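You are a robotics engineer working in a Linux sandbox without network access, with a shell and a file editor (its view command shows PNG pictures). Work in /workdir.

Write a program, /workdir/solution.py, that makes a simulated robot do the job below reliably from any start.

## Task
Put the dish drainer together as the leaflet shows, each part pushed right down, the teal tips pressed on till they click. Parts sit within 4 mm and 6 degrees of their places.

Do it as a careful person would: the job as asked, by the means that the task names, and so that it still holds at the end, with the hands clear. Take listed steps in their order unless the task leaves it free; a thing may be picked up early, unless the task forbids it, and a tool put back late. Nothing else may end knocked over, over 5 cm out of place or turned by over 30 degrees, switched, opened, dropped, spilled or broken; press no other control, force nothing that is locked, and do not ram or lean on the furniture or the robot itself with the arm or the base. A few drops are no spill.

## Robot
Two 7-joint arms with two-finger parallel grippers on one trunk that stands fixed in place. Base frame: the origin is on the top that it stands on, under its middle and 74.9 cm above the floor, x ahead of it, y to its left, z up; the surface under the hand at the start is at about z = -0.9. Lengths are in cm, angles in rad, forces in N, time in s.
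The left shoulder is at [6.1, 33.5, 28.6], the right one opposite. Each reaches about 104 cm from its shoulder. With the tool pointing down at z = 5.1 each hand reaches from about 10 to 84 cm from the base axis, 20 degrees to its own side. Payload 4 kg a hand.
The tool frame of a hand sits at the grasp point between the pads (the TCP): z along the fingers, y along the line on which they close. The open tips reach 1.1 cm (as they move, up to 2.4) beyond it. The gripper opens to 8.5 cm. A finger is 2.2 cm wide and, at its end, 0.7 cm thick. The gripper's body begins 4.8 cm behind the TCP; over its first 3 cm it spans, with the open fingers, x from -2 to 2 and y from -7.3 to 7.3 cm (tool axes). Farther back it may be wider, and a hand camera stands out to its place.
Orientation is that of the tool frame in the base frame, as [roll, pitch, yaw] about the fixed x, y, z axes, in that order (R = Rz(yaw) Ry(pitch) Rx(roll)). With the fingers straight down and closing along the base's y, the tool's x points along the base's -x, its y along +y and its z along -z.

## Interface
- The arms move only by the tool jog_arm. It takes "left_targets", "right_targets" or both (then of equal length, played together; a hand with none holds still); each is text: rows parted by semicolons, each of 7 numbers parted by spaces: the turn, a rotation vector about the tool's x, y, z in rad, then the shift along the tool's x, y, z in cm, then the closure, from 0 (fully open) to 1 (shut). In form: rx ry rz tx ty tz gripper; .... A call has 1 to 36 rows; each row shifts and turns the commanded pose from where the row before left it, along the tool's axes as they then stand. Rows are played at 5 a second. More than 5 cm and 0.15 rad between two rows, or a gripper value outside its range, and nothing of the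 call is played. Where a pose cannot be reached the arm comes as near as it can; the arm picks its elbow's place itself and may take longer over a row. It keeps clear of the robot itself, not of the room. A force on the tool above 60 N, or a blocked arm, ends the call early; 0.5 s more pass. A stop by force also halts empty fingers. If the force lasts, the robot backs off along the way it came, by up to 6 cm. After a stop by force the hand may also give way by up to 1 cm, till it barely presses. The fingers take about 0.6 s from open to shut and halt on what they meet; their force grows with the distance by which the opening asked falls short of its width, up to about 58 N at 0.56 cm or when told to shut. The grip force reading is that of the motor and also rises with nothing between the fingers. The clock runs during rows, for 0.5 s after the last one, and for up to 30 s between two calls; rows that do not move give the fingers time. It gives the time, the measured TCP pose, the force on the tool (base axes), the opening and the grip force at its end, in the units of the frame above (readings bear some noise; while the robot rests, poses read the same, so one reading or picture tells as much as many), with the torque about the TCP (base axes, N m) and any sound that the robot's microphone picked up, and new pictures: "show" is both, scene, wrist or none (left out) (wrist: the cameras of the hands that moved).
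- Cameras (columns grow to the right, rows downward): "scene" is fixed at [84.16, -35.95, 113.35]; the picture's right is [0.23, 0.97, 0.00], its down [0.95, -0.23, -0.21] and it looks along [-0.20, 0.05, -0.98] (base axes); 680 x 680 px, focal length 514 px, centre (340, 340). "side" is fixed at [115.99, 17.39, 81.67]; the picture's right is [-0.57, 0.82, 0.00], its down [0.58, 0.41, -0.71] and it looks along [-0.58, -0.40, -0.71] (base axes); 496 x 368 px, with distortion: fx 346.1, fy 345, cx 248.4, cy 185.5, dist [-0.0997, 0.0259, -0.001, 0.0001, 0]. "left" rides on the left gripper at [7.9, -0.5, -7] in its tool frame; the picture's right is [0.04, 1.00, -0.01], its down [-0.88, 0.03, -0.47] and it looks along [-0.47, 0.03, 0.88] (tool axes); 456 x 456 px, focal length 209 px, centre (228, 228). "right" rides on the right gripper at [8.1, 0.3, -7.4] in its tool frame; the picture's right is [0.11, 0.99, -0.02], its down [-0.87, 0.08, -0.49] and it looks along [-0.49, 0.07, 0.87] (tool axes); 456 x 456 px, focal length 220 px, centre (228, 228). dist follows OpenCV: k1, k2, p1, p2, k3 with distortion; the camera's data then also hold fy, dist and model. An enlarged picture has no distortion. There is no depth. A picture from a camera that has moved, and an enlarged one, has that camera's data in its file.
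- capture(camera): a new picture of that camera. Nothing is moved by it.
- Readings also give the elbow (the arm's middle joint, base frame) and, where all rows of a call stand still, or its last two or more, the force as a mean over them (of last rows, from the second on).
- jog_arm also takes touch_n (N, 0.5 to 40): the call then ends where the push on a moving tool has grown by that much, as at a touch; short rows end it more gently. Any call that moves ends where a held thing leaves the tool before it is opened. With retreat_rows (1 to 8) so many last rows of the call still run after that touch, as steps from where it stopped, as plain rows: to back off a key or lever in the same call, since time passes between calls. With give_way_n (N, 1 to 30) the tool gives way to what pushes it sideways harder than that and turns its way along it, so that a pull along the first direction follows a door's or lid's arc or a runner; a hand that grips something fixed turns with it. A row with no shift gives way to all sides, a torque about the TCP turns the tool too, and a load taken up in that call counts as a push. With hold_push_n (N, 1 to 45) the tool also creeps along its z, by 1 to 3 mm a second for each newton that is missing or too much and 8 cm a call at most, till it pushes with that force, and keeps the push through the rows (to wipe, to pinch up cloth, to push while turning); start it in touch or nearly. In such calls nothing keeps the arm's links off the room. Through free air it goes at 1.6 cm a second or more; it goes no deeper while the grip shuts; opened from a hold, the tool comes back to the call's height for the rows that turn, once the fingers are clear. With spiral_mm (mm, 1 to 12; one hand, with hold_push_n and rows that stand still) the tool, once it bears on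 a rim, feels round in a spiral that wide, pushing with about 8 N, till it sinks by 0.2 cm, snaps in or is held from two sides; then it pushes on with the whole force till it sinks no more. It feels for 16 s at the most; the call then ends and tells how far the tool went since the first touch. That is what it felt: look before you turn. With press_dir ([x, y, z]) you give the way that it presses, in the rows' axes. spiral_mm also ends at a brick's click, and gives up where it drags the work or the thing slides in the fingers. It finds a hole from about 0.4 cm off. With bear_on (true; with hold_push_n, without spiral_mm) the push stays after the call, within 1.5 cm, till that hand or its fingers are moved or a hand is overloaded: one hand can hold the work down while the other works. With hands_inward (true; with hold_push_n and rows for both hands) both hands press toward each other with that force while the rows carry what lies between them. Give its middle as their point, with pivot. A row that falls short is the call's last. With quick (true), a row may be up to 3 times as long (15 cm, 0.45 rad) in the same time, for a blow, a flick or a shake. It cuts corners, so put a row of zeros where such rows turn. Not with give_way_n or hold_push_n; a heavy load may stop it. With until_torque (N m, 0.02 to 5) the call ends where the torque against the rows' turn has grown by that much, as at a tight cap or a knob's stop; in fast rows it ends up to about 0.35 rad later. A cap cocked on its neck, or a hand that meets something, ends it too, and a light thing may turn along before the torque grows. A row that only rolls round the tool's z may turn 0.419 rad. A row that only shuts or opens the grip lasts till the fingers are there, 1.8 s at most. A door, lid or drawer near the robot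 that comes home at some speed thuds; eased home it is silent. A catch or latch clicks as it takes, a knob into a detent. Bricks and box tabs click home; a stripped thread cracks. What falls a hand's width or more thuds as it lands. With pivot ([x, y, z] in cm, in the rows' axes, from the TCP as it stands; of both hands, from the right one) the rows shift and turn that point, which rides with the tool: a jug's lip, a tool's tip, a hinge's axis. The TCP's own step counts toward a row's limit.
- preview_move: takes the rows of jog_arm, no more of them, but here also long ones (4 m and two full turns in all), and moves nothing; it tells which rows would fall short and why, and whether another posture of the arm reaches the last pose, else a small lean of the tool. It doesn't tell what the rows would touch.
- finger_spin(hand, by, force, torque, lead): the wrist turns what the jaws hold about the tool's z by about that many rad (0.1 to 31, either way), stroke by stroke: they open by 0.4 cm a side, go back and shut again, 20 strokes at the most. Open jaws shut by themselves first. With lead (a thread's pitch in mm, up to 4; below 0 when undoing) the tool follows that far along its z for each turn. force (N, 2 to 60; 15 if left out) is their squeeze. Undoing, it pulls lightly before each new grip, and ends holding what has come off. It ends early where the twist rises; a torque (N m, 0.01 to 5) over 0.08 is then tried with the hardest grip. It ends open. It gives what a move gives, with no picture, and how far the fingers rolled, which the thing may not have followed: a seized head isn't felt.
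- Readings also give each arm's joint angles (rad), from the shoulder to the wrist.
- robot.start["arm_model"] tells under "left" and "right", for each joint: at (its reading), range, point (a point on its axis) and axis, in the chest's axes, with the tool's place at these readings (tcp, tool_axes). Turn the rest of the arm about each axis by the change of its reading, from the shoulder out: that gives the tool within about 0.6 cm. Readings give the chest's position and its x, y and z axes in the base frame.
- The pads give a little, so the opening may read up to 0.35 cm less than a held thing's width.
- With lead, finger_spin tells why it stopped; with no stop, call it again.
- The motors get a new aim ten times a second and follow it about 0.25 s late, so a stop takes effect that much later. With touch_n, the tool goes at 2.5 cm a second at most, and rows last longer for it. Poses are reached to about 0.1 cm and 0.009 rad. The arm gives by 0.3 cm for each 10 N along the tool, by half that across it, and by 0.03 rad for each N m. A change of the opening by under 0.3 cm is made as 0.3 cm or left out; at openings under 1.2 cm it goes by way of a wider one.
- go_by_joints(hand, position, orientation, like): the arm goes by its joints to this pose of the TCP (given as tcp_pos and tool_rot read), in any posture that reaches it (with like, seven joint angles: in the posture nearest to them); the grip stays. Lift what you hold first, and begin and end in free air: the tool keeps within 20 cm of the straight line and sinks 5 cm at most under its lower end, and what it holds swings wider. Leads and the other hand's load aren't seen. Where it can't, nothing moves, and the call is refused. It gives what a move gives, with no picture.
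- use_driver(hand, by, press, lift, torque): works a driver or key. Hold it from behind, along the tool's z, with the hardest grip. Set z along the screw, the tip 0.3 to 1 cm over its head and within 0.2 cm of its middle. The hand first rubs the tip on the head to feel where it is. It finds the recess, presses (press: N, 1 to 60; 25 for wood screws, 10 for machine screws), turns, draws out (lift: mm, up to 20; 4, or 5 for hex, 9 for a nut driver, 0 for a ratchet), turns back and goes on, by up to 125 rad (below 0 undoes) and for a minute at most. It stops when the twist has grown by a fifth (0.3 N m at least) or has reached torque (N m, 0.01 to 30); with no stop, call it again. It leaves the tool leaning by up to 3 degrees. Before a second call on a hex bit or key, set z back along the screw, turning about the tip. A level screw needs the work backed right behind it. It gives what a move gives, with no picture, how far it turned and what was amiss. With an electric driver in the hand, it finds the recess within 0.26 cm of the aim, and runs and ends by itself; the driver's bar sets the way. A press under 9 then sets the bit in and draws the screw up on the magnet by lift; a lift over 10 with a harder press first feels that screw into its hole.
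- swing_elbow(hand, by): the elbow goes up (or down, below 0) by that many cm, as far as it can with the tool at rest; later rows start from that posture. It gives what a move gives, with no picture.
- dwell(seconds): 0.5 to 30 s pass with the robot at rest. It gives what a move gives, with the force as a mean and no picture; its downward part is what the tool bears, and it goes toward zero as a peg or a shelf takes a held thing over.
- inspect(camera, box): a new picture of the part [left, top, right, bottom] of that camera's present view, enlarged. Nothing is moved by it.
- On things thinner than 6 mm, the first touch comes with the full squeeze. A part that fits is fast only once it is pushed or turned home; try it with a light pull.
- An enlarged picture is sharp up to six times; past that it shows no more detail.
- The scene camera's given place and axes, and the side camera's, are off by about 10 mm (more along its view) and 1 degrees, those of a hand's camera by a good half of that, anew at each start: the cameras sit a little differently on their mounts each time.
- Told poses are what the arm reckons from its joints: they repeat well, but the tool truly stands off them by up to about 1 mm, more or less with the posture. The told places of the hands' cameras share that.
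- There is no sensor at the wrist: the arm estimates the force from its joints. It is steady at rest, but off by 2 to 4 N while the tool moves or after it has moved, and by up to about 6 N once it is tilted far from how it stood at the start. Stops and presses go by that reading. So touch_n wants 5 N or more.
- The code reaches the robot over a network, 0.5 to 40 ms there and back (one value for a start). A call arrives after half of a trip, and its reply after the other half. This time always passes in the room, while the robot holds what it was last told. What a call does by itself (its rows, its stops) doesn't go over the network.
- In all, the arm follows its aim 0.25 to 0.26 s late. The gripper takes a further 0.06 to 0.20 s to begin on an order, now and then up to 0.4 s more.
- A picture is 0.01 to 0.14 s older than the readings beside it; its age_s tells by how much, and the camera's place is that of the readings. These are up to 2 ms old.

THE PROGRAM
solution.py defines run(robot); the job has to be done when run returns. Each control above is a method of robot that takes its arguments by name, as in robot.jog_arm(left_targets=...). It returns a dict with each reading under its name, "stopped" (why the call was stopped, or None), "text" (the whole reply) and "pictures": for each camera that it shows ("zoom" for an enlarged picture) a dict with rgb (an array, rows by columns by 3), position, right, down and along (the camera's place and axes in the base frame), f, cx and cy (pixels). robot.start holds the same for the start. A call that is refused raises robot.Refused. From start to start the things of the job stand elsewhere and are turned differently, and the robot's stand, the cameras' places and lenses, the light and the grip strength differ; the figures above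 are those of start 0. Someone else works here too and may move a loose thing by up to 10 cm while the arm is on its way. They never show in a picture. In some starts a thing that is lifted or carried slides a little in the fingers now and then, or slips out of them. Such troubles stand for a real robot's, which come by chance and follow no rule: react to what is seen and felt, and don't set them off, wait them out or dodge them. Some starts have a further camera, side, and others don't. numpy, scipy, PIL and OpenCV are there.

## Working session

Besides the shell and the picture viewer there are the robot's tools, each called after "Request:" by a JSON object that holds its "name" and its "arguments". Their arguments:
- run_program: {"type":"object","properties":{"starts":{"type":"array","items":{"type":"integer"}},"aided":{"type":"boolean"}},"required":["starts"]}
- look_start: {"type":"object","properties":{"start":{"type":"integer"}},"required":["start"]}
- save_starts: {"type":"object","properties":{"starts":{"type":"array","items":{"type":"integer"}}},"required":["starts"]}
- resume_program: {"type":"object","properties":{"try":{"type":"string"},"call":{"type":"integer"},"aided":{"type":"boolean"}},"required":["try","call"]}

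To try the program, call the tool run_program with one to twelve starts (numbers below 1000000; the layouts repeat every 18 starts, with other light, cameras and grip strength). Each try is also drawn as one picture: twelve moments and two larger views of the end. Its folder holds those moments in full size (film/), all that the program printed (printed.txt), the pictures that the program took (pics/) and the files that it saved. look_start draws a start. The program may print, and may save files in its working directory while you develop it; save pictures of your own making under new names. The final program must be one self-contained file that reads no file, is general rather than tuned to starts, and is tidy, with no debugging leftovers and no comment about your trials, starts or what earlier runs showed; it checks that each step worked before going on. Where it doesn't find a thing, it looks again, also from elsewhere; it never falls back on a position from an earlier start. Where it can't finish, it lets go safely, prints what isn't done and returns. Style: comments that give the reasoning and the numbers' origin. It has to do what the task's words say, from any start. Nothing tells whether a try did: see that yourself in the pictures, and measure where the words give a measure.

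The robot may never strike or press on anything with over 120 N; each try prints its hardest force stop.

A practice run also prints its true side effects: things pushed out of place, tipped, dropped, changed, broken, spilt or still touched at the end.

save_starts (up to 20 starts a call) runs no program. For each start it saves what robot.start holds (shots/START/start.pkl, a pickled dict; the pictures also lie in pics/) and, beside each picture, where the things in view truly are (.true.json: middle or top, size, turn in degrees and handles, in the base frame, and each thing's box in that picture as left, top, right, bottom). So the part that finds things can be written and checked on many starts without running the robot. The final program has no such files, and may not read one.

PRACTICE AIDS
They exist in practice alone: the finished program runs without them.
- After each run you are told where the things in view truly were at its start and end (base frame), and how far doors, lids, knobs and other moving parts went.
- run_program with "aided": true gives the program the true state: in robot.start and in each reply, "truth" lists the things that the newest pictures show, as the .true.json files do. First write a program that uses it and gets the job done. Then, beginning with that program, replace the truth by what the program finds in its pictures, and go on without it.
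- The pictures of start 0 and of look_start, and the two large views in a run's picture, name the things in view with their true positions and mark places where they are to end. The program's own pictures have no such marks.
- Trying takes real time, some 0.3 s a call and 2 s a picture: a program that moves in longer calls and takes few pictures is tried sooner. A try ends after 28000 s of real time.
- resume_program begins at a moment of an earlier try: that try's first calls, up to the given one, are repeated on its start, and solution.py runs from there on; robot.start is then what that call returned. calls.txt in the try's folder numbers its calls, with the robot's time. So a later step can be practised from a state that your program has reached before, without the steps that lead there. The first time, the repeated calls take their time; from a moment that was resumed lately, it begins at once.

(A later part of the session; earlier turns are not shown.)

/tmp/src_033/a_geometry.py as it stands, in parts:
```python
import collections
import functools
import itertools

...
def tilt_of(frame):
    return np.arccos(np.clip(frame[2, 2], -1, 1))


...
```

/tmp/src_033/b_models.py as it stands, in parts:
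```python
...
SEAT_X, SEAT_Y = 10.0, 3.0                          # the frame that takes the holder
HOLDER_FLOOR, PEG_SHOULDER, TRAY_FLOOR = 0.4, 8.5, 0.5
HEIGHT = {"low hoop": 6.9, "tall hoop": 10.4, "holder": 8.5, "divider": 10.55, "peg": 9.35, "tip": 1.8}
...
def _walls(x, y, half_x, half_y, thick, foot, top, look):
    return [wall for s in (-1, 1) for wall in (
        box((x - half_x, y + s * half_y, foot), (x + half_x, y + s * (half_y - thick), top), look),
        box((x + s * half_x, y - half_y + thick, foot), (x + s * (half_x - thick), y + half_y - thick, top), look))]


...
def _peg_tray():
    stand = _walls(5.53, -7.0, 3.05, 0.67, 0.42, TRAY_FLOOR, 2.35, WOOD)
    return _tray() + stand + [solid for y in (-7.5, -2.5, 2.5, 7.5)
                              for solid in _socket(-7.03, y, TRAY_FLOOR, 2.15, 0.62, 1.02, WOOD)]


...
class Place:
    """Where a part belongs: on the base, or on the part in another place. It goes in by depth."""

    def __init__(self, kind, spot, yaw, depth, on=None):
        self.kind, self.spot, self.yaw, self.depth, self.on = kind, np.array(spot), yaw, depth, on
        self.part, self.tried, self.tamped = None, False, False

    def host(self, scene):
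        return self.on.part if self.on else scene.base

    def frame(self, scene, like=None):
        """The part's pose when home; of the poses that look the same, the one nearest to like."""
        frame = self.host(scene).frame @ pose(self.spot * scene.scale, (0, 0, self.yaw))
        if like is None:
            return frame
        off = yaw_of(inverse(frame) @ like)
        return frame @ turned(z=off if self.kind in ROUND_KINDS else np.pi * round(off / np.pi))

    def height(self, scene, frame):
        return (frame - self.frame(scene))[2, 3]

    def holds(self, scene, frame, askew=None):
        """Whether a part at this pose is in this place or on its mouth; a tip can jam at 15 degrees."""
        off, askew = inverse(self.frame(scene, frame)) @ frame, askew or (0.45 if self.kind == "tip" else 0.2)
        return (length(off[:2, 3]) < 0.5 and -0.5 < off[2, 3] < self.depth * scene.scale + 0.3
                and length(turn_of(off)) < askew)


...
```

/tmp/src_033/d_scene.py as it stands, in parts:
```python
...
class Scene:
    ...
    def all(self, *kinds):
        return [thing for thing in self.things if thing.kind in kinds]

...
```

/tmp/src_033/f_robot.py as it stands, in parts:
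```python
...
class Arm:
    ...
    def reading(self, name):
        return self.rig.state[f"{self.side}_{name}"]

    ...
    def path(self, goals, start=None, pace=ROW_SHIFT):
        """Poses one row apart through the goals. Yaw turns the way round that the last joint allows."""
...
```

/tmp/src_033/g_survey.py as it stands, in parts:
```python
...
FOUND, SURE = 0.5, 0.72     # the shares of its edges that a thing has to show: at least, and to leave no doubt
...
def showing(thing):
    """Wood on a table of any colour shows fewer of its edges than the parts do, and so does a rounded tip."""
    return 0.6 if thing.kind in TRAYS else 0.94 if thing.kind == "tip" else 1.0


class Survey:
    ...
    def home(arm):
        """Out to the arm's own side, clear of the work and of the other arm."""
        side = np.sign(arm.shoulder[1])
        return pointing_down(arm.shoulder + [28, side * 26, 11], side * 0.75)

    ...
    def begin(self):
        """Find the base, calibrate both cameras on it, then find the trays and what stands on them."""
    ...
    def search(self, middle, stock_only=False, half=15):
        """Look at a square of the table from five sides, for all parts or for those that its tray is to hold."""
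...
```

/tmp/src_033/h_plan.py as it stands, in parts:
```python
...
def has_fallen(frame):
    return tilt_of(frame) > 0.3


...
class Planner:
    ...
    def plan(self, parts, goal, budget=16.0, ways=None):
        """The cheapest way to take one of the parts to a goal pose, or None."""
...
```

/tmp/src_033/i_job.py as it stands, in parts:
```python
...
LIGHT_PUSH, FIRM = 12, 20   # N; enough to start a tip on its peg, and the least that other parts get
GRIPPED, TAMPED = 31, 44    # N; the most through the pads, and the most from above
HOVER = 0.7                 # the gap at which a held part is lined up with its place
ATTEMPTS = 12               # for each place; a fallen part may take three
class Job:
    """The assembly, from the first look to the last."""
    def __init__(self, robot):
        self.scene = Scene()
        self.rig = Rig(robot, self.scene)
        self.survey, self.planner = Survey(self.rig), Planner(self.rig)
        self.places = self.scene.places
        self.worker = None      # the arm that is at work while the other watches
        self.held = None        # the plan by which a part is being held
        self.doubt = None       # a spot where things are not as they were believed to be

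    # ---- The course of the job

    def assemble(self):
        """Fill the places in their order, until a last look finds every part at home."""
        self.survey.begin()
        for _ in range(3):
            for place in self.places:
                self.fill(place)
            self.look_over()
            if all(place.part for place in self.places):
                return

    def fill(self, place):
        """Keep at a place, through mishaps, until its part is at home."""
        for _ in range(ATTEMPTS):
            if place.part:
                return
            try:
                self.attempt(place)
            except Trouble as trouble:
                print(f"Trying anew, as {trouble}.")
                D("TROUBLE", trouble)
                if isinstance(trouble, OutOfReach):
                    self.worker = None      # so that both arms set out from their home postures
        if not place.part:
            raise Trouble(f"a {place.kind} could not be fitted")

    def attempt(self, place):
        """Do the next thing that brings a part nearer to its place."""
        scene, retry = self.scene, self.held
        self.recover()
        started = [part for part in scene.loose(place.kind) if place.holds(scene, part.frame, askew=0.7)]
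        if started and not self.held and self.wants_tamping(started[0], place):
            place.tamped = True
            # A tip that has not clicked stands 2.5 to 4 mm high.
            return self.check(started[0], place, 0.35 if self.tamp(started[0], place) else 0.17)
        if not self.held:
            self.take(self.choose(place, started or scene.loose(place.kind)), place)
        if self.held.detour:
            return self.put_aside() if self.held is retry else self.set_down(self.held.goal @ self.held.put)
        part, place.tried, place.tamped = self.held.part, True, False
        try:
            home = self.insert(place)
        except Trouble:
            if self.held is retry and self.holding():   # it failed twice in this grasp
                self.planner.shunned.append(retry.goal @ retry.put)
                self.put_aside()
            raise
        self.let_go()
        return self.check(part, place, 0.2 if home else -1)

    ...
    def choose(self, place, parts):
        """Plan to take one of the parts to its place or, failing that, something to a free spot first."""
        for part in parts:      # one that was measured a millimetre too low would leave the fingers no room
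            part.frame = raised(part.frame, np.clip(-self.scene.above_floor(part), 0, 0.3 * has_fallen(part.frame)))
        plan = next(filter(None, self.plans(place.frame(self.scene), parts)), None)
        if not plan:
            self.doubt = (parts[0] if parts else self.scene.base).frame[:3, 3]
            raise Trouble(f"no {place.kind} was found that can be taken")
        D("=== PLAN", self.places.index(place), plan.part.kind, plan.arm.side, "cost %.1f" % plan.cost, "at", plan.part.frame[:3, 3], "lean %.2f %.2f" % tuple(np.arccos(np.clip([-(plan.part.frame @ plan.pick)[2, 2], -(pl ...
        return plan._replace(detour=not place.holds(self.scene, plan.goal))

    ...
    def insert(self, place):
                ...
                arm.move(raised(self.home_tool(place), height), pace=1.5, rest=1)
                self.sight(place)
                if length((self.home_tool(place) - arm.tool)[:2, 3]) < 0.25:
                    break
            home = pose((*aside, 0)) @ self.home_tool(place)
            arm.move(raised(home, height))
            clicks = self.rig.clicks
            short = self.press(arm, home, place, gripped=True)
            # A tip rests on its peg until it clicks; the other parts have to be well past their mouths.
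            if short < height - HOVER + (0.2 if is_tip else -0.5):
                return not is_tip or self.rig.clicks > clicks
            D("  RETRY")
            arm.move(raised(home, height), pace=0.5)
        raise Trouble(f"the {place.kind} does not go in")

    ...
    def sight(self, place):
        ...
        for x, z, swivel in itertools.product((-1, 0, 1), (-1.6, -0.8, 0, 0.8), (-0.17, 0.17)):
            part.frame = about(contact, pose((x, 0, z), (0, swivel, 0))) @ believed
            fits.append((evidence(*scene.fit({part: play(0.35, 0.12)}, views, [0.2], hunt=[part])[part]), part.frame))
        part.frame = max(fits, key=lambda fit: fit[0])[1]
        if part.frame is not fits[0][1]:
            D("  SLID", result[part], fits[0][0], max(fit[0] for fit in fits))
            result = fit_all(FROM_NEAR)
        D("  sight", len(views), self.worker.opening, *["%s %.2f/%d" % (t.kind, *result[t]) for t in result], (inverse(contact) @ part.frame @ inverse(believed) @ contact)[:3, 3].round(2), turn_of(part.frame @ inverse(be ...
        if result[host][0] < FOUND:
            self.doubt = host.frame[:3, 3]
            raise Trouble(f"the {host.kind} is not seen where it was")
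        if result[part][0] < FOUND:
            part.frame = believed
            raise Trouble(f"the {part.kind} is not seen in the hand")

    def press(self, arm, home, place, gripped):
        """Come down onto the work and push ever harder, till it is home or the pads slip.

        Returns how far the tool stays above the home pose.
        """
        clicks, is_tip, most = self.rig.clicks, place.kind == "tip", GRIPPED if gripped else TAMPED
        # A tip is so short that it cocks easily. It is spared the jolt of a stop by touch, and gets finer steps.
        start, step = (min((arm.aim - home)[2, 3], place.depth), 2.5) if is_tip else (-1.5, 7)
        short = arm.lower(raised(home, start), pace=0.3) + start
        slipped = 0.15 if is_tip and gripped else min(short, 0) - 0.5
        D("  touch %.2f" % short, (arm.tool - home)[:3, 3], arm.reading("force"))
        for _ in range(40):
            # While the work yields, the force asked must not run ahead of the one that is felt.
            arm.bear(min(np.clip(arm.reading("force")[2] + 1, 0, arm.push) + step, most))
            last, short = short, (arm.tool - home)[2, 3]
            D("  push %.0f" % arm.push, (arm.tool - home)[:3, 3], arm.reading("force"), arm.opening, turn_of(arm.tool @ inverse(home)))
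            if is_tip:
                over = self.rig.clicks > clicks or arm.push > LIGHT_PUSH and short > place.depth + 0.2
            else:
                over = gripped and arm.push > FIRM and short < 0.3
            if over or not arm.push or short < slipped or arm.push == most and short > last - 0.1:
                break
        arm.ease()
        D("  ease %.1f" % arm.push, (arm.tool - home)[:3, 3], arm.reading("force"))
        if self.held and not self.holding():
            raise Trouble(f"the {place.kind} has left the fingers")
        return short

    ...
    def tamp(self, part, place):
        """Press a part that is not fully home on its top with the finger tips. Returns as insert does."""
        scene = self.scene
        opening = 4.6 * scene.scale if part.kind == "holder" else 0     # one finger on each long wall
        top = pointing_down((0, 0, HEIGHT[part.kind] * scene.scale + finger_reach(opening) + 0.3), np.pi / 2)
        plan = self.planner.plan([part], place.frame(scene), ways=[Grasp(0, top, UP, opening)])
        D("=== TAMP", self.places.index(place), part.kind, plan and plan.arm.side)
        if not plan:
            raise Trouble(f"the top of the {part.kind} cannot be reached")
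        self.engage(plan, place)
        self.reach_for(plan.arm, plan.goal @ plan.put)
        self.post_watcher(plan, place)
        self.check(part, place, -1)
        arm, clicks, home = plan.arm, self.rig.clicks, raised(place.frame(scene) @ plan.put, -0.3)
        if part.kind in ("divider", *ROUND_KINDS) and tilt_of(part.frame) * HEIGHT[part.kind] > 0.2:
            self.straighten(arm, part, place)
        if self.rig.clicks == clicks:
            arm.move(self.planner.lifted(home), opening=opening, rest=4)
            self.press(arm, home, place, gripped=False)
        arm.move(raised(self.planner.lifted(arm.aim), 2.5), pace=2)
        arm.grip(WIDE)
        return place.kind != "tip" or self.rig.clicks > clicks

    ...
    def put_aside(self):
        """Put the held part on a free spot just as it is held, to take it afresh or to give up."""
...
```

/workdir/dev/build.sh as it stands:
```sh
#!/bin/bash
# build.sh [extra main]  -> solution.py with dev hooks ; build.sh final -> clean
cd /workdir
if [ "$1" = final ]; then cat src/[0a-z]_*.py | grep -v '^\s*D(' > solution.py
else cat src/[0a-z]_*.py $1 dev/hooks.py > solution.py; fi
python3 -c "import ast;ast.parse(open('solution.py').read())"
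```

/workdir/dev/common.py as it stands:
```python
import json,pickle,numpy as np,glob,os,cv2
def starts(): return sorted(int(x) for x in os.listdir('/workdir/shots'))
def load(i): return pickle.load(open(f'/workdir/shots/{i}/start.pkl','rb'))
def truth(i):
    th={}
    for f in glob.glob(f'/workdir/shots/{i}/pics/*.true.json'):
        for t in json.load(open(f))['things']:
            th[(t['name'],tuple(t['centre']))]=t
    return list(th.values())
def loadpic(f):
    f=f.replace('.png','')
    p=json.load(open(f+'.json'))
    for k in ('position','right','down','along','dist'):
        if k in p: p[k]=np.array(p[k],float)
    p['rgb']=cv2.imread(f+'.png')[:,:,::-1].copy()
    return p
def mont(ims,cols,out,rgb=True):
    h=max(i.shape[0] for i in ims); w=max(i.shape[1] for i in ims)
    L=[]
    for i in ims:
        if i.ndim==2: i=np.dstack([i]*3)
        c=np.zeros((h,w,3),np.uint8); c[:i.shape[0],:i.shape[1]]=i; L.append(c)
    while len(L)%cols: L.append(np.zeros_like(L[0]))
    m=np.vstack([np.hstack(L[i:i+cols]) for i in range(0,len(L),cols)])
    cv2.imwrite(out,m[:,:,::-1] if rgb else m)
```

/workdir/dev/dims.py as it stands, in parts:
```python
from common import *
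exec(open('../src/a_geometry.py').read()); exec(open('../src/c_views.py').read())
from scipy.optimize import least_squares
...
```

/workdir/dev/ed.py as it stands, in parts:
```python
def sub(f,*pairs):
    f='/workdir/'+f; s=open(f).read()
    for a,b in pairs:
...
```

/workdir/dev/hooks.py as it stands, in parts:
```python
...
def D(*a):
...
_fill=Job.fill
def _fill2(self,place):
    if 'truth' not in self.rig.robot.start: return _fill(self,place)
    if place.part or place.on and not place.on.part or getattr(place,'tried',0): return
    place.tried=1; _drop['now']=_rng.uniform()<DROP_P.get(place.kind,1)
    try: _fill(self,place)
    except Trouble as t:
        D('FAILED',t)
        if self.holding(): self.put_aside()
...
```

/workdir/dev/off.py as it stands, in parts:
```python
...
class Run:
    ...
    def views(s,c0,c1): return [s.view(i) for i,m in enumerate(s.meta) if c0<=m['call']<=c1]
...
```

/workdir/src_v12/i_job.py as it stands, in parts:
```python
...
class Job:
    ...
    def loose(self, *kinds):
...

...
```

Request:
{"name": "resume_program", "arguments": {"try": "033_start48", "call": 563}}

```text
start 48: the program ran to its end; ended at 815 s after 69 calls; force stops 0; side effects: none; picture: runs/038_start48/film.png
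truly, at the start (base frame, cm): drainer base middle [51.2, -11.8, 0.9], turned 82.0 degrees; tall black hoop middle [46.3, -44.3, 5.0], turned 116.0 degrees; tall black hoop middle [57.1, -42.3, 5.0], turned -115.0 degrees; tall black hoop middle [48.5, -39.9, 5.0], turned 105.0 degrees; low teal hoop middle [58.8, -47.2, 3.2], turned -134.0 degrees; low teal hoop middle [50.7, -33.0, 3.2], turned 80.0 degrees; low teal hoop middle [57.7, -37.1, 3.2], turned -87.0 degrees; black peg middle [65.6, 11.6, 4.4], turned 153.0 degrees; black peg middle [62.5, 13.6, 4.4], turned 105.0 degrees; black peg middle [59.1, 14.0, 4.4], turned 117.0 degrees; black peg middle [52.1, 18.2, 4.4], turned 107.0 degrees; cutlery holder middle [62.1, 26.8, 4.0], turned -86.0 degrees; black divider middle [70.9, 23.6, 5.0], turned 69.0 degrees; teal tip middle [70.0, 16.9, 0.7], turned -151.0 degrees; teal tip middle [62.4, 17.2, 0.7], turned 48.0 degrees; teal tip middle [58.2, 21.4, 0.7], turned 116.0 degrees
truly, at the end (base frame, cm): drainer base middle [51.0, -11.7, 0.9], turned 82.0 degrees; tall black hoop middle [46.7, -21.1, 5.9], turned 83.0 degrees; tall black hoop middle [47.1, -18.4, 5.9], turned -98.0 degrees; tall black hoop middle [46.4, -23.8, 5.9], turned 83.0 degrees; low teal hoop middle [47.9, -12.9, 4.1], turned -98.0 degrees; low teal hoop middle [48.2, -10.2, 4.1], turned 82.0 degrees; low teal hoop middle [47.5, -15.6, 4.1], turned -97.0 degrees; black peg middle [58.0, -8.3, 5.3], turned 129.0 degrees; black peg middle [57.3, -13.5, 5.3], turned 82.0 degrees; black peg middle [56.6, -18.9, 5.3], turned 80.0 degrees; black peg middle [55.9, -24.3, 5.3], turned 70.0 degrees; cutlery holder middle [49.4, -1.5, 4.9], turned -98.0 degrees; black divider middle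 [49.4, -1.5, 6.3], turned -98.0 degrees; teal tip middle [70.1, 16.8, 0.7], turned -151.0 degrees; teal tip middle [62.5, 17.1, 0.7], turned 48.0 degrees; teal tip middle [56.0, -24.1, 10.8], turned 32.0 degrees
Giving up, as done.
Not fitted: 4 x tip
```

```bash
cd /workdir; cut -c1-150 runs/038_start48/dev.txt
```

```text
   0.0 #0 === PLAN 12 tip right cost 2.1 at [58.313 21.379 -0.12 ] lean 0.31 0.31 open 3.3 [0.    0.    2.144]
 725.8 #2   lookout 1 [29.225 -1.84  32.   ]
 736.9 #5 pre-grasp 1.0 75 [ 0.158 -0.146 -0.   ] [-0.  0.  0.]
 741.6 #9 pre-grasp 1.0 77 [-0.01   0.009 -0.   ] [-0.  0.  0.]
 746.0 #12 gripped 1.69 of 1.66 [-0.3, -3.5, -0.5] [ 0.148  0.063 -0.046]
 753.8 #19   sight 2 1.69 peg 0.99/134 base 0.92/357 tip 1.00/35 [-0.13 -0.07  0.15] [0.003 0.005 0.001]
 755.9 #22   sight 2 1.69 peg 0.94/121 base 0.90/372 tip 1.00/36 [-0.01  0.03  0.02] [ 0.006  0.005 -0.   ]
 757.6 #25   sight 2 1.69 peg 0.95/128 base 0.91/374 tip 1.00/34 [-0.    0.02 -0.04] [-0.005 -0.003 -0.001]
 760.9 #27 touch [ 0.082 -0.054  0.84 ] [-2.1, -3.4, 0.7] 1.69
 762.4 #28 push 2 [ 0.042 -0.054  0.8  ] [-0.9, -2.6, 3.1] 1.69
 763.9 #29 push 5 [ 0.042 -0.064  0.77 ] [-1.6, -2.9, 5.3] 1.69
 765.4 #30 push 8 [ 0.032 -0.104  0.75 ] [-1.4, -2.3, 7.8] 1.69
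 766.9 #31 push 10 [ 0.042 -0.144  0.73 ] [-1.5, -2.1, 9.6] 1.69
 768.4 #32 back 8 [ 0.062 -0.154  0.73 ] [-1.9, -2.6, 8.5] 1.69
 769.9 #33 back 5 [ 0.072 -0.154  0.73 ] [-1.0, -2.3, 5.2] 1.69
 771.4 #34 back 2 [ 0.092 -0.104  0.84 ] [-0.9, -2.8, 1.7] 1.69
 773.0 #35 back 1 [ 0.072 -0.084  0.87 ] [-0.8, -3.1, -0.4] 1.69
 773.0 #37   sight 2 1.69 peg 0.95/111 base 0.91/387 tip 1.00/35 [-0.   -0.02  0.07] [ 0.    -0.003  0.001]
 773.0 #37   tip height [ 0.326 -0.177  0.783]
 775.2 #38 back 0 [ 0.102 -0.084  0.82 ] [-0.7, -3.2, 2.1] 1.69
 777.0 #41   sight 2 1.69 peg 0.98/125 base 0.90/388 tip 1.00/36 [-0.    0.   -0.02] [0.003 0.006 0.   ]
 780.3 #44 touch [ 0.061 -0.009  0.863] [-0.6, -2.4, 0.3] 1.69
 781.8 #45 push 2 [ 0.051 -0.009  0.723] [-0.2, -3.4, 2.6] 1.69
 783.3 #46 push 5 [ 0.031 -0.019  0.683] [0.1, -2.9, 4.6] 1.69
 784.9 #47 push 8 [ 0.051 -0.069  0.643] [0.5, -2.8, 8.3] 1.69
 786.4 #48 push 10 [ 0.061 -0.069  0.633] [0.9, -3.6, 9.9] 1.69
 787.9 #49 push 12 [ 0.041 -0.079  0.593] [1.0, -3.0, 13.0] 1.69
 789.4 #50 back 10 [ 0.011 -0.069  0.593] [0.3, -3.4, 10.2] 1.69
 790.9 #51 back 8 [ 0.021 -0.079  0.593] [0.2, -2.5, 7.1] 1.69
 792.4 #52 back 5 [ 0.021 -0.069  0.593] [-0.3, -2.8, 4.3] 1.69
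 793.9 #53 back 2 [ 0.011 -0.059  0.673] [-0.8, -2.8, 2.6] 1.69
 795.4 #54 back 1 [-0.009 -0.049  0.773] [-1.0, -2.7, 1.6] 1.69
 795.4 #56   sight 2 1.69 peg 0.92/112 base 0.91/381 tip 1.00/35 [ 0.01 -0.02 -0.02] [-0.004  0.012  0.   ]
 795.4 #56   tip height [ 0.222 -0.075  0.766]
 797.7 #57 back 0 [ 0.031 -0.029  0.823] [0.0, -3.3, 1.1] 1.69
 802.7 #65   CHECK 0.89 0 [-0.048 -0.026  0.821] tilt 0.042 tip base [ 51.006 -11.794  -0.704]
 815.1 #68 real 922 s; calls 162 s of which pictures 9 s (21)
```

```bash
cd /workdir/dev; python3 - <<'E'
from off import *
ims=[]
for run,cs in (('038_start48',(9,64,65)),('033_start48',(776,767,768))):
    r=Run(run)
    for c in cs:
        for v in r.views(c,c): ims.append(np.clip(255*(v.rgb/255)**0.6,0,255).astype(np.uint8))
mont(ims,3,'/tmp/m.png')
E
K=peg F=1 python3 strokes.py 033_start48; python3 strokes.py '02[5-9]*' '03[0-2]*' | cut -c1-170
```

```text
48 8 r.16 -0:118 7/7:117 14/14:100 21/16:40 24/22:-13 e0/-3:-13 <-4 18 3>
48 9 l.16 1:112 7/6:111 14/13:97 21/16:6 e0/-1:6 <-6 1 0>
48 10 l.16 0:125 7/8:125 14/12:121 20/18:84 26/21:-13 e0/-1:-13 <-5 4 1>
48 11 l.00 -0:122 7/7:123 14/13:109 21/15:31 23/21:-7 e0/-2:-6 <-5 7 1>
40 12 r.16 1:108 0:89 2:80 4:77 6:68 8:66 10:63 13:61 14:50 16:49 19:46 21:45 23:41 *21:0 e0:2 <-8 6 0>
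40 13 r.31 1:109 0:86 2:78 3:67 5:65 7:61 9:54 11:46 13:44 15:41 *13:0 e0:2 <-6 12 1>
40 14 l.16 1:114 1:94 2:79 4:75 6:69 8:65 10:63 12:61 15:59 16:46 18:44 21:42 23:40 *! 2:179 9:178 12:181 14:180 16:180 19:180 21:178 24:178 26:178 29:178 31:178 e0:181 2
46 13 Tr 0:38 2:36 5:36 8:35 10:34 12:37 15:36 18:36 20:35 22:33 25:32 27:32 30:32 31:31 e0:42 1:85 2:36 5:37 8:34 10:34 12:33 15:32 17:31 20:30 22:20 25:19 *27:-4 e0:12 
46 14 l.00 1:88 2:87 5:83 8:71 10:68 12:63 15:57 16:56 19:55 21:27 *22:15 e0:18 <-2 1 1>
46 15 l.31 1:84 2:81 5:78 8:78 10:77 12:58 14:54 17:52 20:43 22:42 24:41 27:38 *30:3 e0:13 <-2 0 0>
40 12 Tr 1:73 2:73 5:73 8:73 10:70 12:67 e0:85 1:80 2:78 5:71 8:63 10:58 12:56 15:53 18:44 20:40 22:35 25:29 *28:-10 e0:-4 <-10 2 0>
40 13 r.31 1:89 2:84 5:79 8:78 10:75 12:59 15:47 17:42 *20:0 e0:11 <-4 11 0>
40 14 l.16 1:85 2:81 5:75 8:75 10:66 12:64 15:61 18:52 20:47 22:42 25:38 *28:-1 e0:11 <-12 5 0>
40 15 l.00 1:84 2:80 5:78 8:71 10:70 12:62 15:60 18:57 20:46 22:42 25:41 27:37 *30:-2 e0:3 <-4 24 1>
42 12 l.00 1:81 2:76 5:68 8:64 10:58 12:45 15:38 *18:0 e0:1 <-12 1 0>
42 13 l.00 1:86 2:82 5:76 8:73 10:68 12:64 15:60 17:51 20:47 22:45 25:42 *27:-6 e0:12 <6 0 0>
42 14 l.00 1:83 2:79 5:74 8:66 10:65 12:63 14:61 17:59 19:49 22:46 24:40 26:39 *29:-5 e0:5 <-7 4 0>
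42 15 l.00 1:83 2:82 5:70 7:68 10:62 12:60 14:48 17:43 20:39 *22:0 e0:21 <-7 6 0>
40 13 l.31 1:88 2:82 5:77 8:70 10:63 12:61 15:59 18:44 20:42 22:39 25:34 *28:-6 e0:-3 <-6 15 1>
40 14 l.16 1:91 2:84 5:80 8:77 10:75 12:65 15:60 17:58 20:45 22:43 25:41 27:38 30:34 31:33 *e0:22 <-12 0 0>
43 12 r.00 1:87 2:79 5:74 8:71 10:70 12:69 15:68 18:51 20:48 22:43 25:40 27:39 *30:-4 e0:1 <-8 1 0>
43 13 r.00 1:86 2:78 5:74 8:71 10:71 12:54 15:46 17:41 20:39 *22:2 e0:6 <-7 1 1>
43 14 l.00 1:98 2:98 5:76 8:71 10:66 12:63 15:62 17:60 20:44 22:42 25:41 27:35 30:33 31:31 e0:55 <33 1 3>
43 14 Tr 1:86 2:36 5:36 8:35 10:33 12:33 15:32 17:32 20:32 22:30 25:29 27:27 30:26 *32:-15 e0:-5 <-11 7 0>
43 15 l.00 1:85 2:95 5:84 8:80 10:77 12:76 15:73 18:72 20:69 22:52 25:48 27:44 30:40 31:39 e0:50 <34 4 0>
43 15 Tr 1:75 2:40 5:40 8:39 10:38 12:38 15:37 17:36 20:34 22:29 25:27 *27:-10 e0:-4 <-9 6 0>
```

View /tmp/m.png

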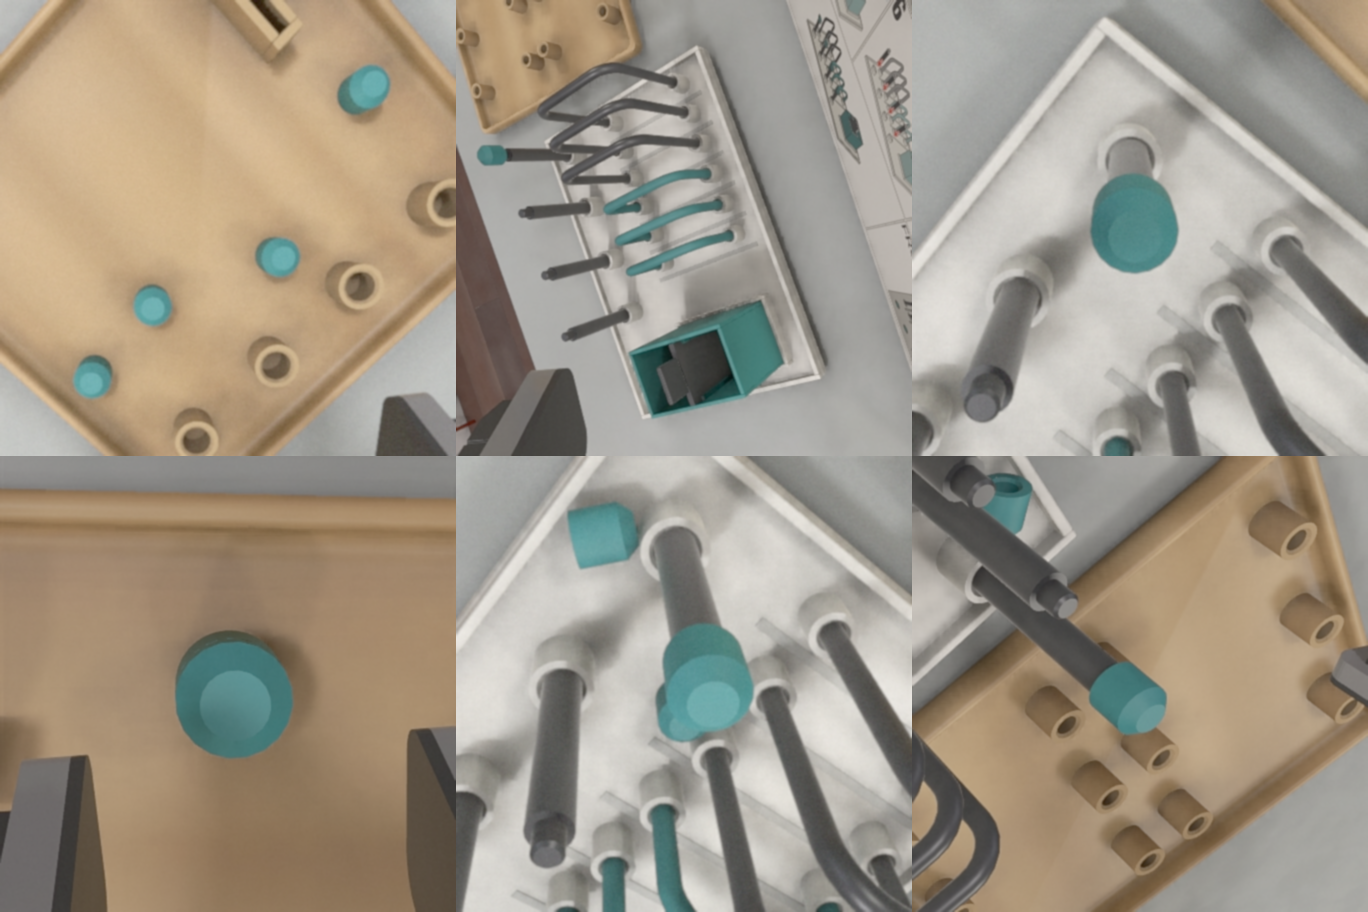

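```bash
cd /workdir/dev; cat > t19.py <<'E'
import glob,re,os
n=0
for d in sorted(glob.glob('/workdir/runs/0*_start*')):
    name=os.path.basename(d)
    if int(name[:3]) not in (12,13,16,17,18,23,33) and int(name[:3])<40 or not os.path.exists(d+'/dev.txt'): continue
    n+=1; L=open(d+'/dev.txt').read().split('\n'); plan=None
    for i,l in enumerate(L):
        if '=== PLAN' in l: plan=l.split(); at=re.search(r'at (\[.*?\])',l)[1]; g=None; thud=None; pushed=False
        if 'gripped' in l: g=l.split()
        if "'thud'" in l or 'left the' in l or 'slipped' in l: thud=thud or l.split()
        if ' push ' in l or ' touch ' in l: pushed=True
        if 'DROPPED' in l:
            f=next((x for x in L[i:i+400] if ('FOUND' in x or 'confirm' in x) and plan[5] in x),'')
            print(name,' '.join(plan[4:7]),at,'dt',thud and g and (round(float(thud[0])-float(g[0]),1),int(thud[1][1:])-int(g[1][1:])),'pushed' if pushed else '',re.search(r'\[.*',l)[0],'->',' '.join(f.split()[2:])[:75])
print(n)
E
python3 t19.py | cut -c1-210
```

```text
012_start4 4 tall hoop [ 69.943 -44.018   0.038] dt (3.0, 2)  [ 69.84 -44.14  24.82] 0.0 -> confirm tall hoop 0.7 1128 [ 69.584 -43.727 0.646] tilt 0.14 yaw 0.47 overl
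016_start30 10 peg left [59.169 13.978 -0.145] dt (5.1, 3)  [57.57 -6.72 20.41] -> FOUND peg 0.98 254 [74.033 5.32 -0.083] up [ 0. 1. -0.]
016_start30 11 peg right [ 15.416 -57.057  -0.005] dt (7.6, 3)  [ 37.1  -38.51  23.29] -> FOUND peg 0.98 605 [ 36.822 -40.302 -0.247] up [-0. 0.955 0.295]
018_start25 6 holder left [55.245 11.448 -0.125] dt (1.8, 2)  [55.29 11.45 10.35] -> confirm holder 0.96 1699 [55.907 12.351 -0.097] up [ 0. -0. 1.]
018_start28 6 holder left [56.318 32.882  0.113] dt (10.7, 8)  [46.33  7.48 13.51] -> confirm holder 0.98 1549 [46.309 7.536 1.001] up [-0.002 0.002 1. ]
018_start28 9 peg left [59.406 21.473  0.149] dt (4.9, 3)  [57.    0.76 21.69] -> FOUND peg 1.0 405 [64.74 5.557 0.189] up [ 0. 1. -0.]
018_start28 14 tip left [66.957 27.614  0.136] dt (4.7, 3)  [63.32 17.25 15.66] -> FOUND tip 0.65 188 [63.634 27.558 -0.013] up [-0. -0. 1.]
023_start38 9 peg left [50.591 29.956 -0.244] dt (4.2, 3)  [49.66 20.48 19.35] -> FOUND peg 0.99 541 [49.264 22.427 -0.33 ] up [-0. 0.967 0.256]
023_start40 13 tip right [57.884 21.771  0.011] dt (3.1, 2)  [57.47 21.25 15.86] -> FOUND tip 0.82 212 [53.651 16.999 1.536] up [ 0. 0.753 -0.658]
023_start43 7 divider left [64.726 10.345 -0.097] dt (6.0, 3)  [39.57 -8.45 21.94] -> FOUND divider 0.65 575 [ 30.321 -18.867 1.451] up [ 0.995 0.096 -0.027]
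033_start51 14 tip left [52.99  22.236  0.209] dt (5.6, 3)  [52.69 -6.04 15.68] -> FOUND tip 0.87 202 [53.834 6.33 2.004] up [-0. 1. -0.]
033_start52 3 tall hoop [64.496 -5.206  0.138] dt (4.4, 3)  [50.56  3.24 21.98] -> FOUND tall hoop 0.92 987 [44.465 3.341 2.997] up [ 0.004 0.941 -0.337]
033_start54 8 peg right [54.758 -4.478 -0.308] dt (5.8, 3)  [ 57.86 -38.08  21.31] -> confirm peg 0.86 274 [ 57.518 -32.929 -0.398] up [-0. -0. 1.]
033_start54 13 tip right [63.034  2.746 -0.327] dt (2.7, 2)  [63.    2.75 12.57] -> FOUND tip 1.0 234 [59.868 0.564 1.184] up [-0. 0.749 -0.662]
033_start56 11 peg left [56.848 29.182 -0.164] dt (5.6, 3)  [48.67  5.39 19.39] -> FOUND peg 0.99 472 [57.867 0.053 -0.294] up [-0. 0.959 0.284]
46
```

```bash
cd /workdir/dev; cat ed.py; python3 - <<'E'
from ed import *
sub('src/i_job.py',
('''HOVER = 0.7 ''','''CLICKED = 0.15              # a tip has clicked by the time it is this near home, unless the pads have slipped
HOVER = 0.7 '''),
('''        self.doubt = None       # a spot where things are not as they were believed to be
''','''        self.doubt = None       # a spot where things are not as they were believed to be
        self.hold = GRIPPED     # the push that the pads are trusted with
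'''),
('''        self.survey.begin()
        for _ in range(3):''','''        self.survey.begin()
        self.steady_divider()
        for _ in range(3):'''),
('''    def fill(self, place):
        """Keep at a place, through mishaps, until its part is at home."""
        for _ in range(ATTEMPTS):''','''    def steady_divider(self):
        """Put the divider into its stand if it leans on the outside of it, where a jolt of the tray would topple it."""
        for part, tray in zip(self.scene.loose("divider"), self.scene.all("peg tray")):
            if tilt_of(part.frame) > 0.075 and not has_fallen(part.frame):      # the slot allows 0.06 rad
                stand = Place("divider", (*STAND, TRAY_FLOOR), 0, 1.85, on=types.SimpleNamespace(part=tray, on=None))
                with contextlib.suppress(Trouble):
                    self.fill(stand, attempts=3)
                    stand.part.place = None

    def fill(self, place, attempts=ATTEMPTS):
        """Keep at a place, through mishaps, until its part is at home."""
        for _ in range(attempts):'''),
('''        if self.held.detour:
            return self.put_aside()''','''        if self.held.detour or self.held.part.kind != place.kind:
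            return self.put_aside()'''),
('''            # A tip rests on its peg until it clicks; the other parts have to be well past their mouths.
            if short < height - HOVER + (0.2 if is_tip else -0.5):
                return not is_tip or self.rig.clicks > clicks
''','''            fast = not is_tip or self.rig.clicks > clicks
            # A tip that has slipped in the pads and sprung back up is off its peg's middle, and would topple.
            sprung = not fast and short < min(CLICKED, (arm.tool - home)[2, 3] - 0.3)
            # A tip rests on its peg until it clicks; the other parts have to be well past their mouths.
            if short < height - HOVER + (0.2 if is_tip else -0.5) and not sprung:
                return fast
'''),
('''place.kind == "tip", GRIPPED if gripped else TAMPED''','''place.kind == "tip", self.hold if gripped else TAMPED'''),
('''slipped = 0.15 if is_tip''','''slipped = CLICKED if is_tip'''),
('''                over = self.rig.clicks > clicks or arm.push > LIGHT_PUSH and short > place.depth + 0.2
''','''                over = self.rig.clicks > clicks or arm.push >= LIGHT_PUSH and short > place.depth + 0.2
                if gripped and short < slipped and not over:
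                    self.hold = max(min(arm.reading("force")[2], arm.push) - 5, LIGHT_PUSH)
'''),
('''D("=== PLAN", self.places.index(place),''','''D("=== PLAN", (self.places + [place]).index(place),'''),
('''D("=== TAMP", self.places.index(place),''','''D("=== TAMP", (self.places + [place]).index(place),'''),
)
sub('src/b_models.py',
('''HOLDER_FLOOR, PEG_SHOULDER''','''STAND = 5.53, -7.0                                  # the slot for the divider on its tray
HOLDER_FLOOR, PEG_SHOULDER'''),
('_walls(5.53, -7.0, 3.05','_walls(*STAND, 3.05'))
E
cat ../src/0_about.py; grep -n "\.on\b" ../src/*.py | cut -c1-170
```

```text
def sub(f,*pairs):
    f='/workdir/'+f; s=open(f).read()
    for a,b in pairs:
        assert s.count(a)==1,(f,a,s.count(a)); s=s.replace(a,b)
    open(f,'w').write(s)
def between(f,a,b,new):
    f='/workdir/'+f; s=open(f).read(); assert s.count(a)==1,(a,s.count(a)); i=s.index(a); j=s.index(b,i+len(a)) if b else len(s)
    open(f,'w').write(s[:i]+new+s[j:])
"""Put the dish drainer together as its leaflet shows: onto the base go three low hoops, three
tall hoops, the cutlery holder with its divider, four pegs, and a tip on each peg.

The sockets leave the parts less than a millimetre of play, and the cameras' told poses are off
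by several. So the program rests on one measuring tool, a model of the kit fitted to the edges
in enlarged pictures from the hand cameras:

  Survey    finds the base, calibrates both cameras on it, and finds the parts, upright or fallen.
  Planner   chooses the part, the arm and the grasp that suit both where a part is and where it goes.
  Job       has one arm work while the other watches. A held part and its place are measured in the
            same pictures; the part is pushed home, and counts only once it is seen to be there.

Whatever does not go as planned raises Trouble. The hands then lift clear, the table is searched
anew, and the work goes on from what is found.
"""

../src/b_models.py:140:        self.kind, self.spot, self.yaw, self.depth, self.on = kind, np.array(spot), yaw, depth, on
../src/b_models.py:144:        return self.on.part if self.on else scene.base
../src/g_survey.py:282:        if place.on:
../src/g_survey.py:283:            place.on.part.frame = place.on.frame(scene, place.on.part.frame)
../src/i_job.py:132:            covered = part.kind == "peg" and any(other.on is place and other.part for other in self.places)
```

```bash
cd /workdir/dev; head -16 ../src/a_geometry.py; python3 - <<'E'
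from ed import *
sub('src/i_job.py',
('on=types.SimpleNamespace(part=tray, on=None))','tray=tray)'),
('arm.push >= LIGHT_PUSH and','arm.push > LIGHT_PUSH and'),
('if result[host][0] < FOUND:','if result[host][0] < FOUND * showing(host):'))
sub('src/b_models.py',
('"""Where a part belongs: on the base, or on the part in another place. It goes in by depth."""','"""Where a part belongs: on the base, on the part in another place, or on a tray. It goes in by depth."""'),
('depth, on=None):','depth, on=None, tray=None):'),
('''self.depth, self.on = kind, np.array(spot), yaw, depth, on''','''self.depth, self.on, self.tray = kind, np.array(spot), yaw, depth, on, tray'''),
('if self.on else scene.base','if self.on else self.tray or scene.base'))
sub('src/a_geometry.py',('import collections\n','import collections\nimport contextlib\n'))
E
cat > x6.py <<'E'

def _assemble(self):
    self.steady_divider()
    for place in self.places[6:8]: self.fill(place)
Job.assemble=_assemble
E
grep -n "PLAN 6" ../runs/018_start25/dev.txt ../runs/033_start51/dev.txt | cut -c1-80; python3 resume.py 033_start53:333 x6.py
```

```text
import collections
import functools
import itertools

import cv2
import numpy as np
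from scipy import ndimage
from scipy.spatial.transform import Rotation

# --------------------------------------------------------------------------
# Geometry. Lengths are in cm, angles in rad; a pose is a 4 x 4 matrix.
# --------------------------------------------------------------------------

UP = np.array([0.0, 0.0, 1.0])


../runs/018_start25/dev.txt:111: 369.3 #320 === PLAN 6 holder left cost 0.1 at [
../runs/018_start25/dev.txt:122: 418.4 #364 === PLAN 6 holder left cost 0.1 at [
../runs/033_start51/dev.txt:142: 418.4 #335 === PLAN 6 holder left cost 0.0 at [
```

Request:
{"name": "resume_program", "arguments": {"try": "033_start53", "call": 333}}

```text
start 53: the program crashed; ended at 425 s after 3 calls; force stops 0; side effects: none; picture: runs/039_start53/film.png
truly, at the start (base frame, cm): drainer base middle [53.6, -4.6, 1.2], turned 94.0 degrees; tall black hoop middle [69.0, -39.5, 5.4], turned -54.0 degrees; tall black hoop middle [55.9, -37.9, 5.4], turned 141.0 degrees; tall black hoop middle [54.7, -32.2, 5.4], turned 151.0 degrees; low teal hoop middle [58.9, -42.4, 3.6], turned -81.0 degrees; low teal hoop middle [65.0, -34.4, 3.6], turned -43.0 degrees; low teal hoop middle [65.5, -29.2, 3.6], turned -79.0 degrees; black peg middle [70.2, 22.0, 4.9], turned 157.0 degrees; black peg middle [67.5, 23.7, 4.9], turned 29.0 degrees; black peg middle [62.8, 19.9, 4.9], turned 42.0 degrees; black peg middle [55.2, 18.0, 4.9], turned -11.0 degrees; cutlery holder middle [57.0, 32.7, 4.4], turned -75.0 degrees; black divider middle [67.8, 34.2, 5.5], turned 105.0 degrees; teal tip middle [70.4, 29.6, 1.0], turned 10.0 degrees; teal tip middle [63.6, 25.8, 1.0], turned 115.0 degrees; teal tip middle [59.2, 26.7, 1.0], turned 97.0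 degrees
truly, at the end (base frame, cm): drainer base middle [53.7, -4.6, 1.2], turned 94.0 degrees; tall black hoop middle [51.4, -17.9, 6.4], turned -86.0 degrees; tall black hoop middle [51.2, -15.1, 6.4], turned 94.0 degrees; tall black hoop middle [51.1, -12.2, 6.4], turned 94.0 degrees; low teal hoop middle [50.9, -9.4, 4.6], turned -86.0 degrees; low teal hoop middle [50.5, -3.6, 4.6], turned -86.0 degrees; low teal hoop middle [50.7, -6.5, 4.6], turned -86.0 degrees; black peg middle [70.2, 22.0, 4.9], turned 157.0 degrees; black peg middle [67.5, 23.7, 4.9], turned 29.0 degrees; black peg middle [62.8, 19.9, 4.9], turned 42.0 degrees; black peg middle [55.2, 18.0, 4.9], turned -11.0 degrees; cutlery holder middle [57.0, 32.7, 4.4], turned -75.0 degrees; black divider middle [67.8, 34.2, 5.5], turned 105.0 degrees; teal tip middle [70.4, 29.6, 1.0], turned 10.0 degrees; teal tip middle [63.6, 25.8, 1.0], turned 115.0 degrees; teal tip middle [59.2, 26.7, 1.0], turned 97.0 degrees
Not fitted: 1 x holder, 1 x divider, 4 x peg, 4 x tip
Traceback (most recent call last):
  File "solution.py", line 2500, in run
    try: _run(robot)
         ~~~~^^^^^^^
  File "solution.py", line 2463, in run
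    try: job.assemble()
         ~~~~~~~~~~~~^^
  File "solution.py", line 2468, in _assemble
    self.steady_divider()
    ~~~~~~~~~~~~~~~~~~~^^
  File "solution.py", line 1973, in steady_divider
    self.fill(stand, attempts=3)
    ~~~~~~~~~^^^^^^^^^^^^^^^^^^^
TypeError: _fill2() got an unexpected keyword argument 'attempts'
```

```bash
cd /workdir; cut -c1-170 runs/039_start53/dev.txt | head -70
```

```text
 424.7 #2 real 406 s; calls 6 s of which pictures 0 s (0)
```

```bash
cd /workdir/dev; python3 - <<'E'
from ed import *
sub('dev/hooks.py',('''def _fill2(self,place):
    if 'truth' not in self.rig.robot.start: return _fill(self,place)''','''def _fill2(self,place,**k):
    if 'truth' not in self.rig.robot.start or k: return _fill(self,place,**k)'''))
E
python3 resume.py 033_start53:333 x6.py
```

```text
(no output)
```

Request:
{"name": "resume_program", "arguments": {"try": "033_start53", "call": 333}}

```text
start 53: the program ran to its end; ended at 576 s after 115 calls; force stops 0; side effects: none; picture: runs/040_start53/film.png
truly, at the start (base frame, cm): drainer base middle [53.6, -4.6, 1.2], turned 94.0 degrees; tall black hoop middle [69.0, -39.5, 5.4], turned -54.0 degrees; tall black hoop middle [55.9, -37.9, 5.4], turned 141.0 degrees; tall black hoop middle [54.7, -32.2, 5.4], turned 151.0 degrees; low teal hoop middle [58.9, -42.4, 3.6], turned -81.0 degrees; low teal hoop middle [65.0, -34.4, 3.6], turned -43.0 degrees; low teal hoop middle [65.5, -29.2, 3.6], turned -79.0 degrees; black peg middle [70.2, 22.0, 4.9], turned 157.0 degrees; black peg middle [67.5, 23.7, 4.9], turned 29.0 degrees; black peg middle [62.8, 19.9, 4.9], turned 42.0 degrees; black peg middle [55.2, 18.0, 4.9], turned -11.0 degrees; cutlery holder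 middle [57.0, 32.7, 4.4], turned -75.0 degrees; black divider middle [67.8, 34.2, 5.5], turned 105.0 degrees; teal tip middle [70.4, 29.6, 1.0], turned 10.0 degrees; teal tip middle [63.6, 25.8, 1.0], turned 115.0 degrees; teal tip middle [59.2, 26.7, 1.0], turned 97.0 degrees
truly, at the end (base frame, cm): drainer base middle [53.6, -4.6, 1.2], turned 94.0 degrees; tall black hoop middle [51.4, -17.9, 6.4], turned -86.0 degrees; tall black hoop middle [51.2, -15.1, 6.4], turned 94.0 degrees; tall black hoop middle [51.1, -12.2, 6.4], turned 94.0 degrees; low teal hoop middle [50.9, -9.4, 4.6], turned -86.0 degrees; low teal hoop middle [50.5, -3.6, 4.6], turned -86.0 degrees; low teal hoop middle [50.7, -6.5, 4.6], turned -86.0 degrees; black peg middle [70.1, 22.0, 4.9], turned 157.0 degrees; black peg middle [67.4, 23.7, 4.9], turned 29.0 degrees; black peg middle [62.6, 19.9, 4.9], turned 41.0 degrees; black peg middle [55.0, 18.0, 4.9], turned -11.0 degrees; cutlery holder middle [49.9, 5.5, 5.3], turned -86.0 degrees; black divider middle [49.9, 5.5, 6.8], turned 93.0 degrees; teal tip middle [70.3, 29.6, 1.0], turned 10.0 degrees; teal tip middle [63.5, 25.8, 1.0], turned 115.0 degrees; teal tip middle [59.1, 26.8, 1.0], turned 96.0 degrees
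Not fitted: 4 x peg, 4 x tip
```

```bash
cd /workdir; cut -c1-170 runs/040_start53/dev.txt | head -70
```

```text
   0.0 #0 === PLAN 16 divider left cost 0.9 at [67.187 34.083  0.123] lean 0.12 0.00 open 2.0 [0.    0.    1.038]
 424.6 #2   lookout 1 [48.007 17.754 32.   ]
 434.8 #5 pre-grasp 0.68 184 [-0.038 -0.013  0.005] [-0.    -0.001  0.   ]
 437.4 #9 pre-grasp 0.69 184 [-0.003 -0.012  0.001] [-0.001  0.    -0.001]
 442.0 #12 gripped 0.39 of 0.41 [-0.6, 0.7, -0.4] [0.034 0.067 0.042]
 446.2 #19   sight 2 0.39 peg tray 0.93/324 base 0.00/0 divider 0.94/173 [-0.12 -0.    0.09] [-0.002  0.007 -0.003]
 449.8 #22   sight 2 0.39 peg tray 0.92/330 base 0.00/0 divider 0.82/219 [-0.03 -0.04  0.53] [-0.004  0.006  0.001]
 455.3 #24    > jog_arm {'touch_n': 9.0} stopped in row 14 (left hand): touch; the  {}
 456.7 #25    > jog_arm {'touch_n': 9.0} stopped in row 4 (left hand): touch; the c {}
 456.7 #25   touch -0.49 [ 0.041  0.046 -0.494] [-0.9, 0.4, -0.3]
 458.2 #26   push 7 [ 0.001  0.056 -0.504] [-0.8, 0.5, 7.0] 0.39 [-0.002 -0.005  0.   ]
 459.7 #27   push 14 [-0.019  0.066 -0.504] [-0.5, 0.8, 14.0] 0.39 [-0.001 -0.005  0.001]
 461.3 #28   push 21 [ 0.001  0.106 -0.504] [-0.4, -0.3, 20.9] 0.39 [-0.003 -0.005  0.001]
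 463.5 #30   ease 0.0 [-0.049  0.066 -0.494] [-1.3, 0.7, 0.0]
 468.7 #38   CHECK 0.87 0 [0.047 0.162 0.063] tilt 0.023 divider base [53.634 -4.6   -0.475]
 468.7 #38 === PLAN 6 holder left cost 0.0 at [57.007 32.652  0.102] lean 0.00 0.00 open 7.3 [0.    0.    0.473]
 468.7 #38   lookout 1 [ 39.861 -15.218  32.   ]
 479.1 #41 pre-grasp 0.98 396 [ 0.024 -0.011 -0.001] [-0.     0.002  0.003]
 482.2 #45 pre-grasp 0.99 395 [-0.008 -0.002 -0.002] [-0.     0.001  0.   ]
 486.8 #48 gripped 5.75 of 5.72 [-2.0, 0.7, -1.0] [-0.022 -0.038  0.024]
 492.8 #55   sight 2 5.75 base 0.92/492 holder 0.94/267 [0.02 0.   0.01] [ 0.004  0.005 -0.003]
 498.3 #58   sight 2 5.75 base 0.81/390 holder 0.80/281 [-0.   -0.   -0.01] [-0.008 -0.003 -0.001]
 504.9 #60    > jog_arm {'touch_n': 9.0} stopped in row 10 (left hand): touch; the  {}
 506.1 #61    > jog_arm {'touch_n': 9.0} stopped in row 4 (left hand): touch; the c {}
 506.1 #61   touch -0.07 [ 0.008 -0.02  -0.067] [-0.1, 1.1, -0.7]
 507.7 #62   push 7 [-0.102  0.02  -0.077] [-0.3, 0.0, 3.9] 5.75 [0.    0.001 0.002]
 509.2 #63   push 12 [-0.002 -0.    -0.067] [-1.6, 1.8, 11.4] 5.75 [0.    0.    0.002]
 510.7 #64   push 19 [-0.022 -0.    -0.067] [-0.1, -0.8, 19.1] 5.75 [-0.002 -0.002  0.002]
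 512.3 #65   push 26 [-0.002  0.03  -0.077] [-1.9, 2.3, 25.7] 5.73 [ 0.    -0.002  0.001]
 514.5 #67   ease 0.0 [-0.092  0.03  -0.017] [-0.8, 0.6, -0.3]
 519.2 #75   CHECK 0.98 0 [ 0.055  0.025 -0.064] tilt 0.002 holder base [53.659 -4.678 -0.318]
 519.2 #75 === PLAN 7 divider left cost 0.3 at [68.119 35.033 -0.047] lean 0.01 0.00 open 2.0 [0.    0.    1.038]
 519.2 #75   lookout 1 [ 60.398 -20.454  32.   ]
 526.2 #78 pre-grasp 0.51 145 [-0.025  0.005  0.   ] [ 0.002 -0.009 -0.034]
 528.2 #82 pre-grasp 0.61 153 [0.112 0.027 0.001] [ 0.007 -0.028  0.003]
 532.9 #85 gripped 0.39 of 0.41 [-0.3, 0.8, 0.5] [ 0.09  -0.041  0.016]
 539.3 #92   SLID (np.float64(0.6684782608695652), 184) 43.199999999999996 79.5
 539.3 #92   sight 2 0.39 holder 0.97/403 base 0.89/251 divider 0.90/196 [-0.    0.04  1.45] [-0.005  0.011 -0.006]
 542.3 #95   sight 2 0.39 holder 0.96/476 base 0.90/285 divider 0.87/232 [-0.   -0.05  0.02] [0.002 0.005 0.002]
 551.0 #97    > jog_arm {'touch_n': 9.0} stopped in row 30 (left hand): touch; the  {}
 552.2 #98    > jog_arm {'touch_n': 9.0} stopped in row 4 (left hand): touch; the c {}
 552.2 #98   touch 0.17 [0.117 0.05  0.169] [-0.1, -1.3, 0.5]
 553.8 #99   push 7 [0.077 0.08  0.149] [-0.2, -1.6, 7.6] 0.39 [-0.011 -0.001 -0.001]
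 555.3 #100   push 14 [0.077 0.12  0.169] [-0.1, -1.7, 13.9] 0.39 [-0.012 -0.003 -0.001]
 556.8 #101   push 21 [0.107 0.12  0.159] [-0.7, -1.8, 21.5] 0.39 [-0.013  0.001 -0.001]
 559.1 #103   ease 0.0 [0.067 0.14  0.179] [0.5, -1.7, 0.1]
 563.6 #111   CHECK 0.76 0 [-0.02  -0.006  0.022] tilt 0.009 divider base [53.713 -4.886 -0.112]
 576.2 #114 real 219 s; calls 201 s of which pictures 17 s (39)
```

```bash
cd /workdir/dev; sed -i 's/tilt_of(part.frame) > 0.075/tilt_of(part.frame) > 0.07/' ../src/i_job.py; python3 resume.py 033_start48:563
```

```text
(no output)
```

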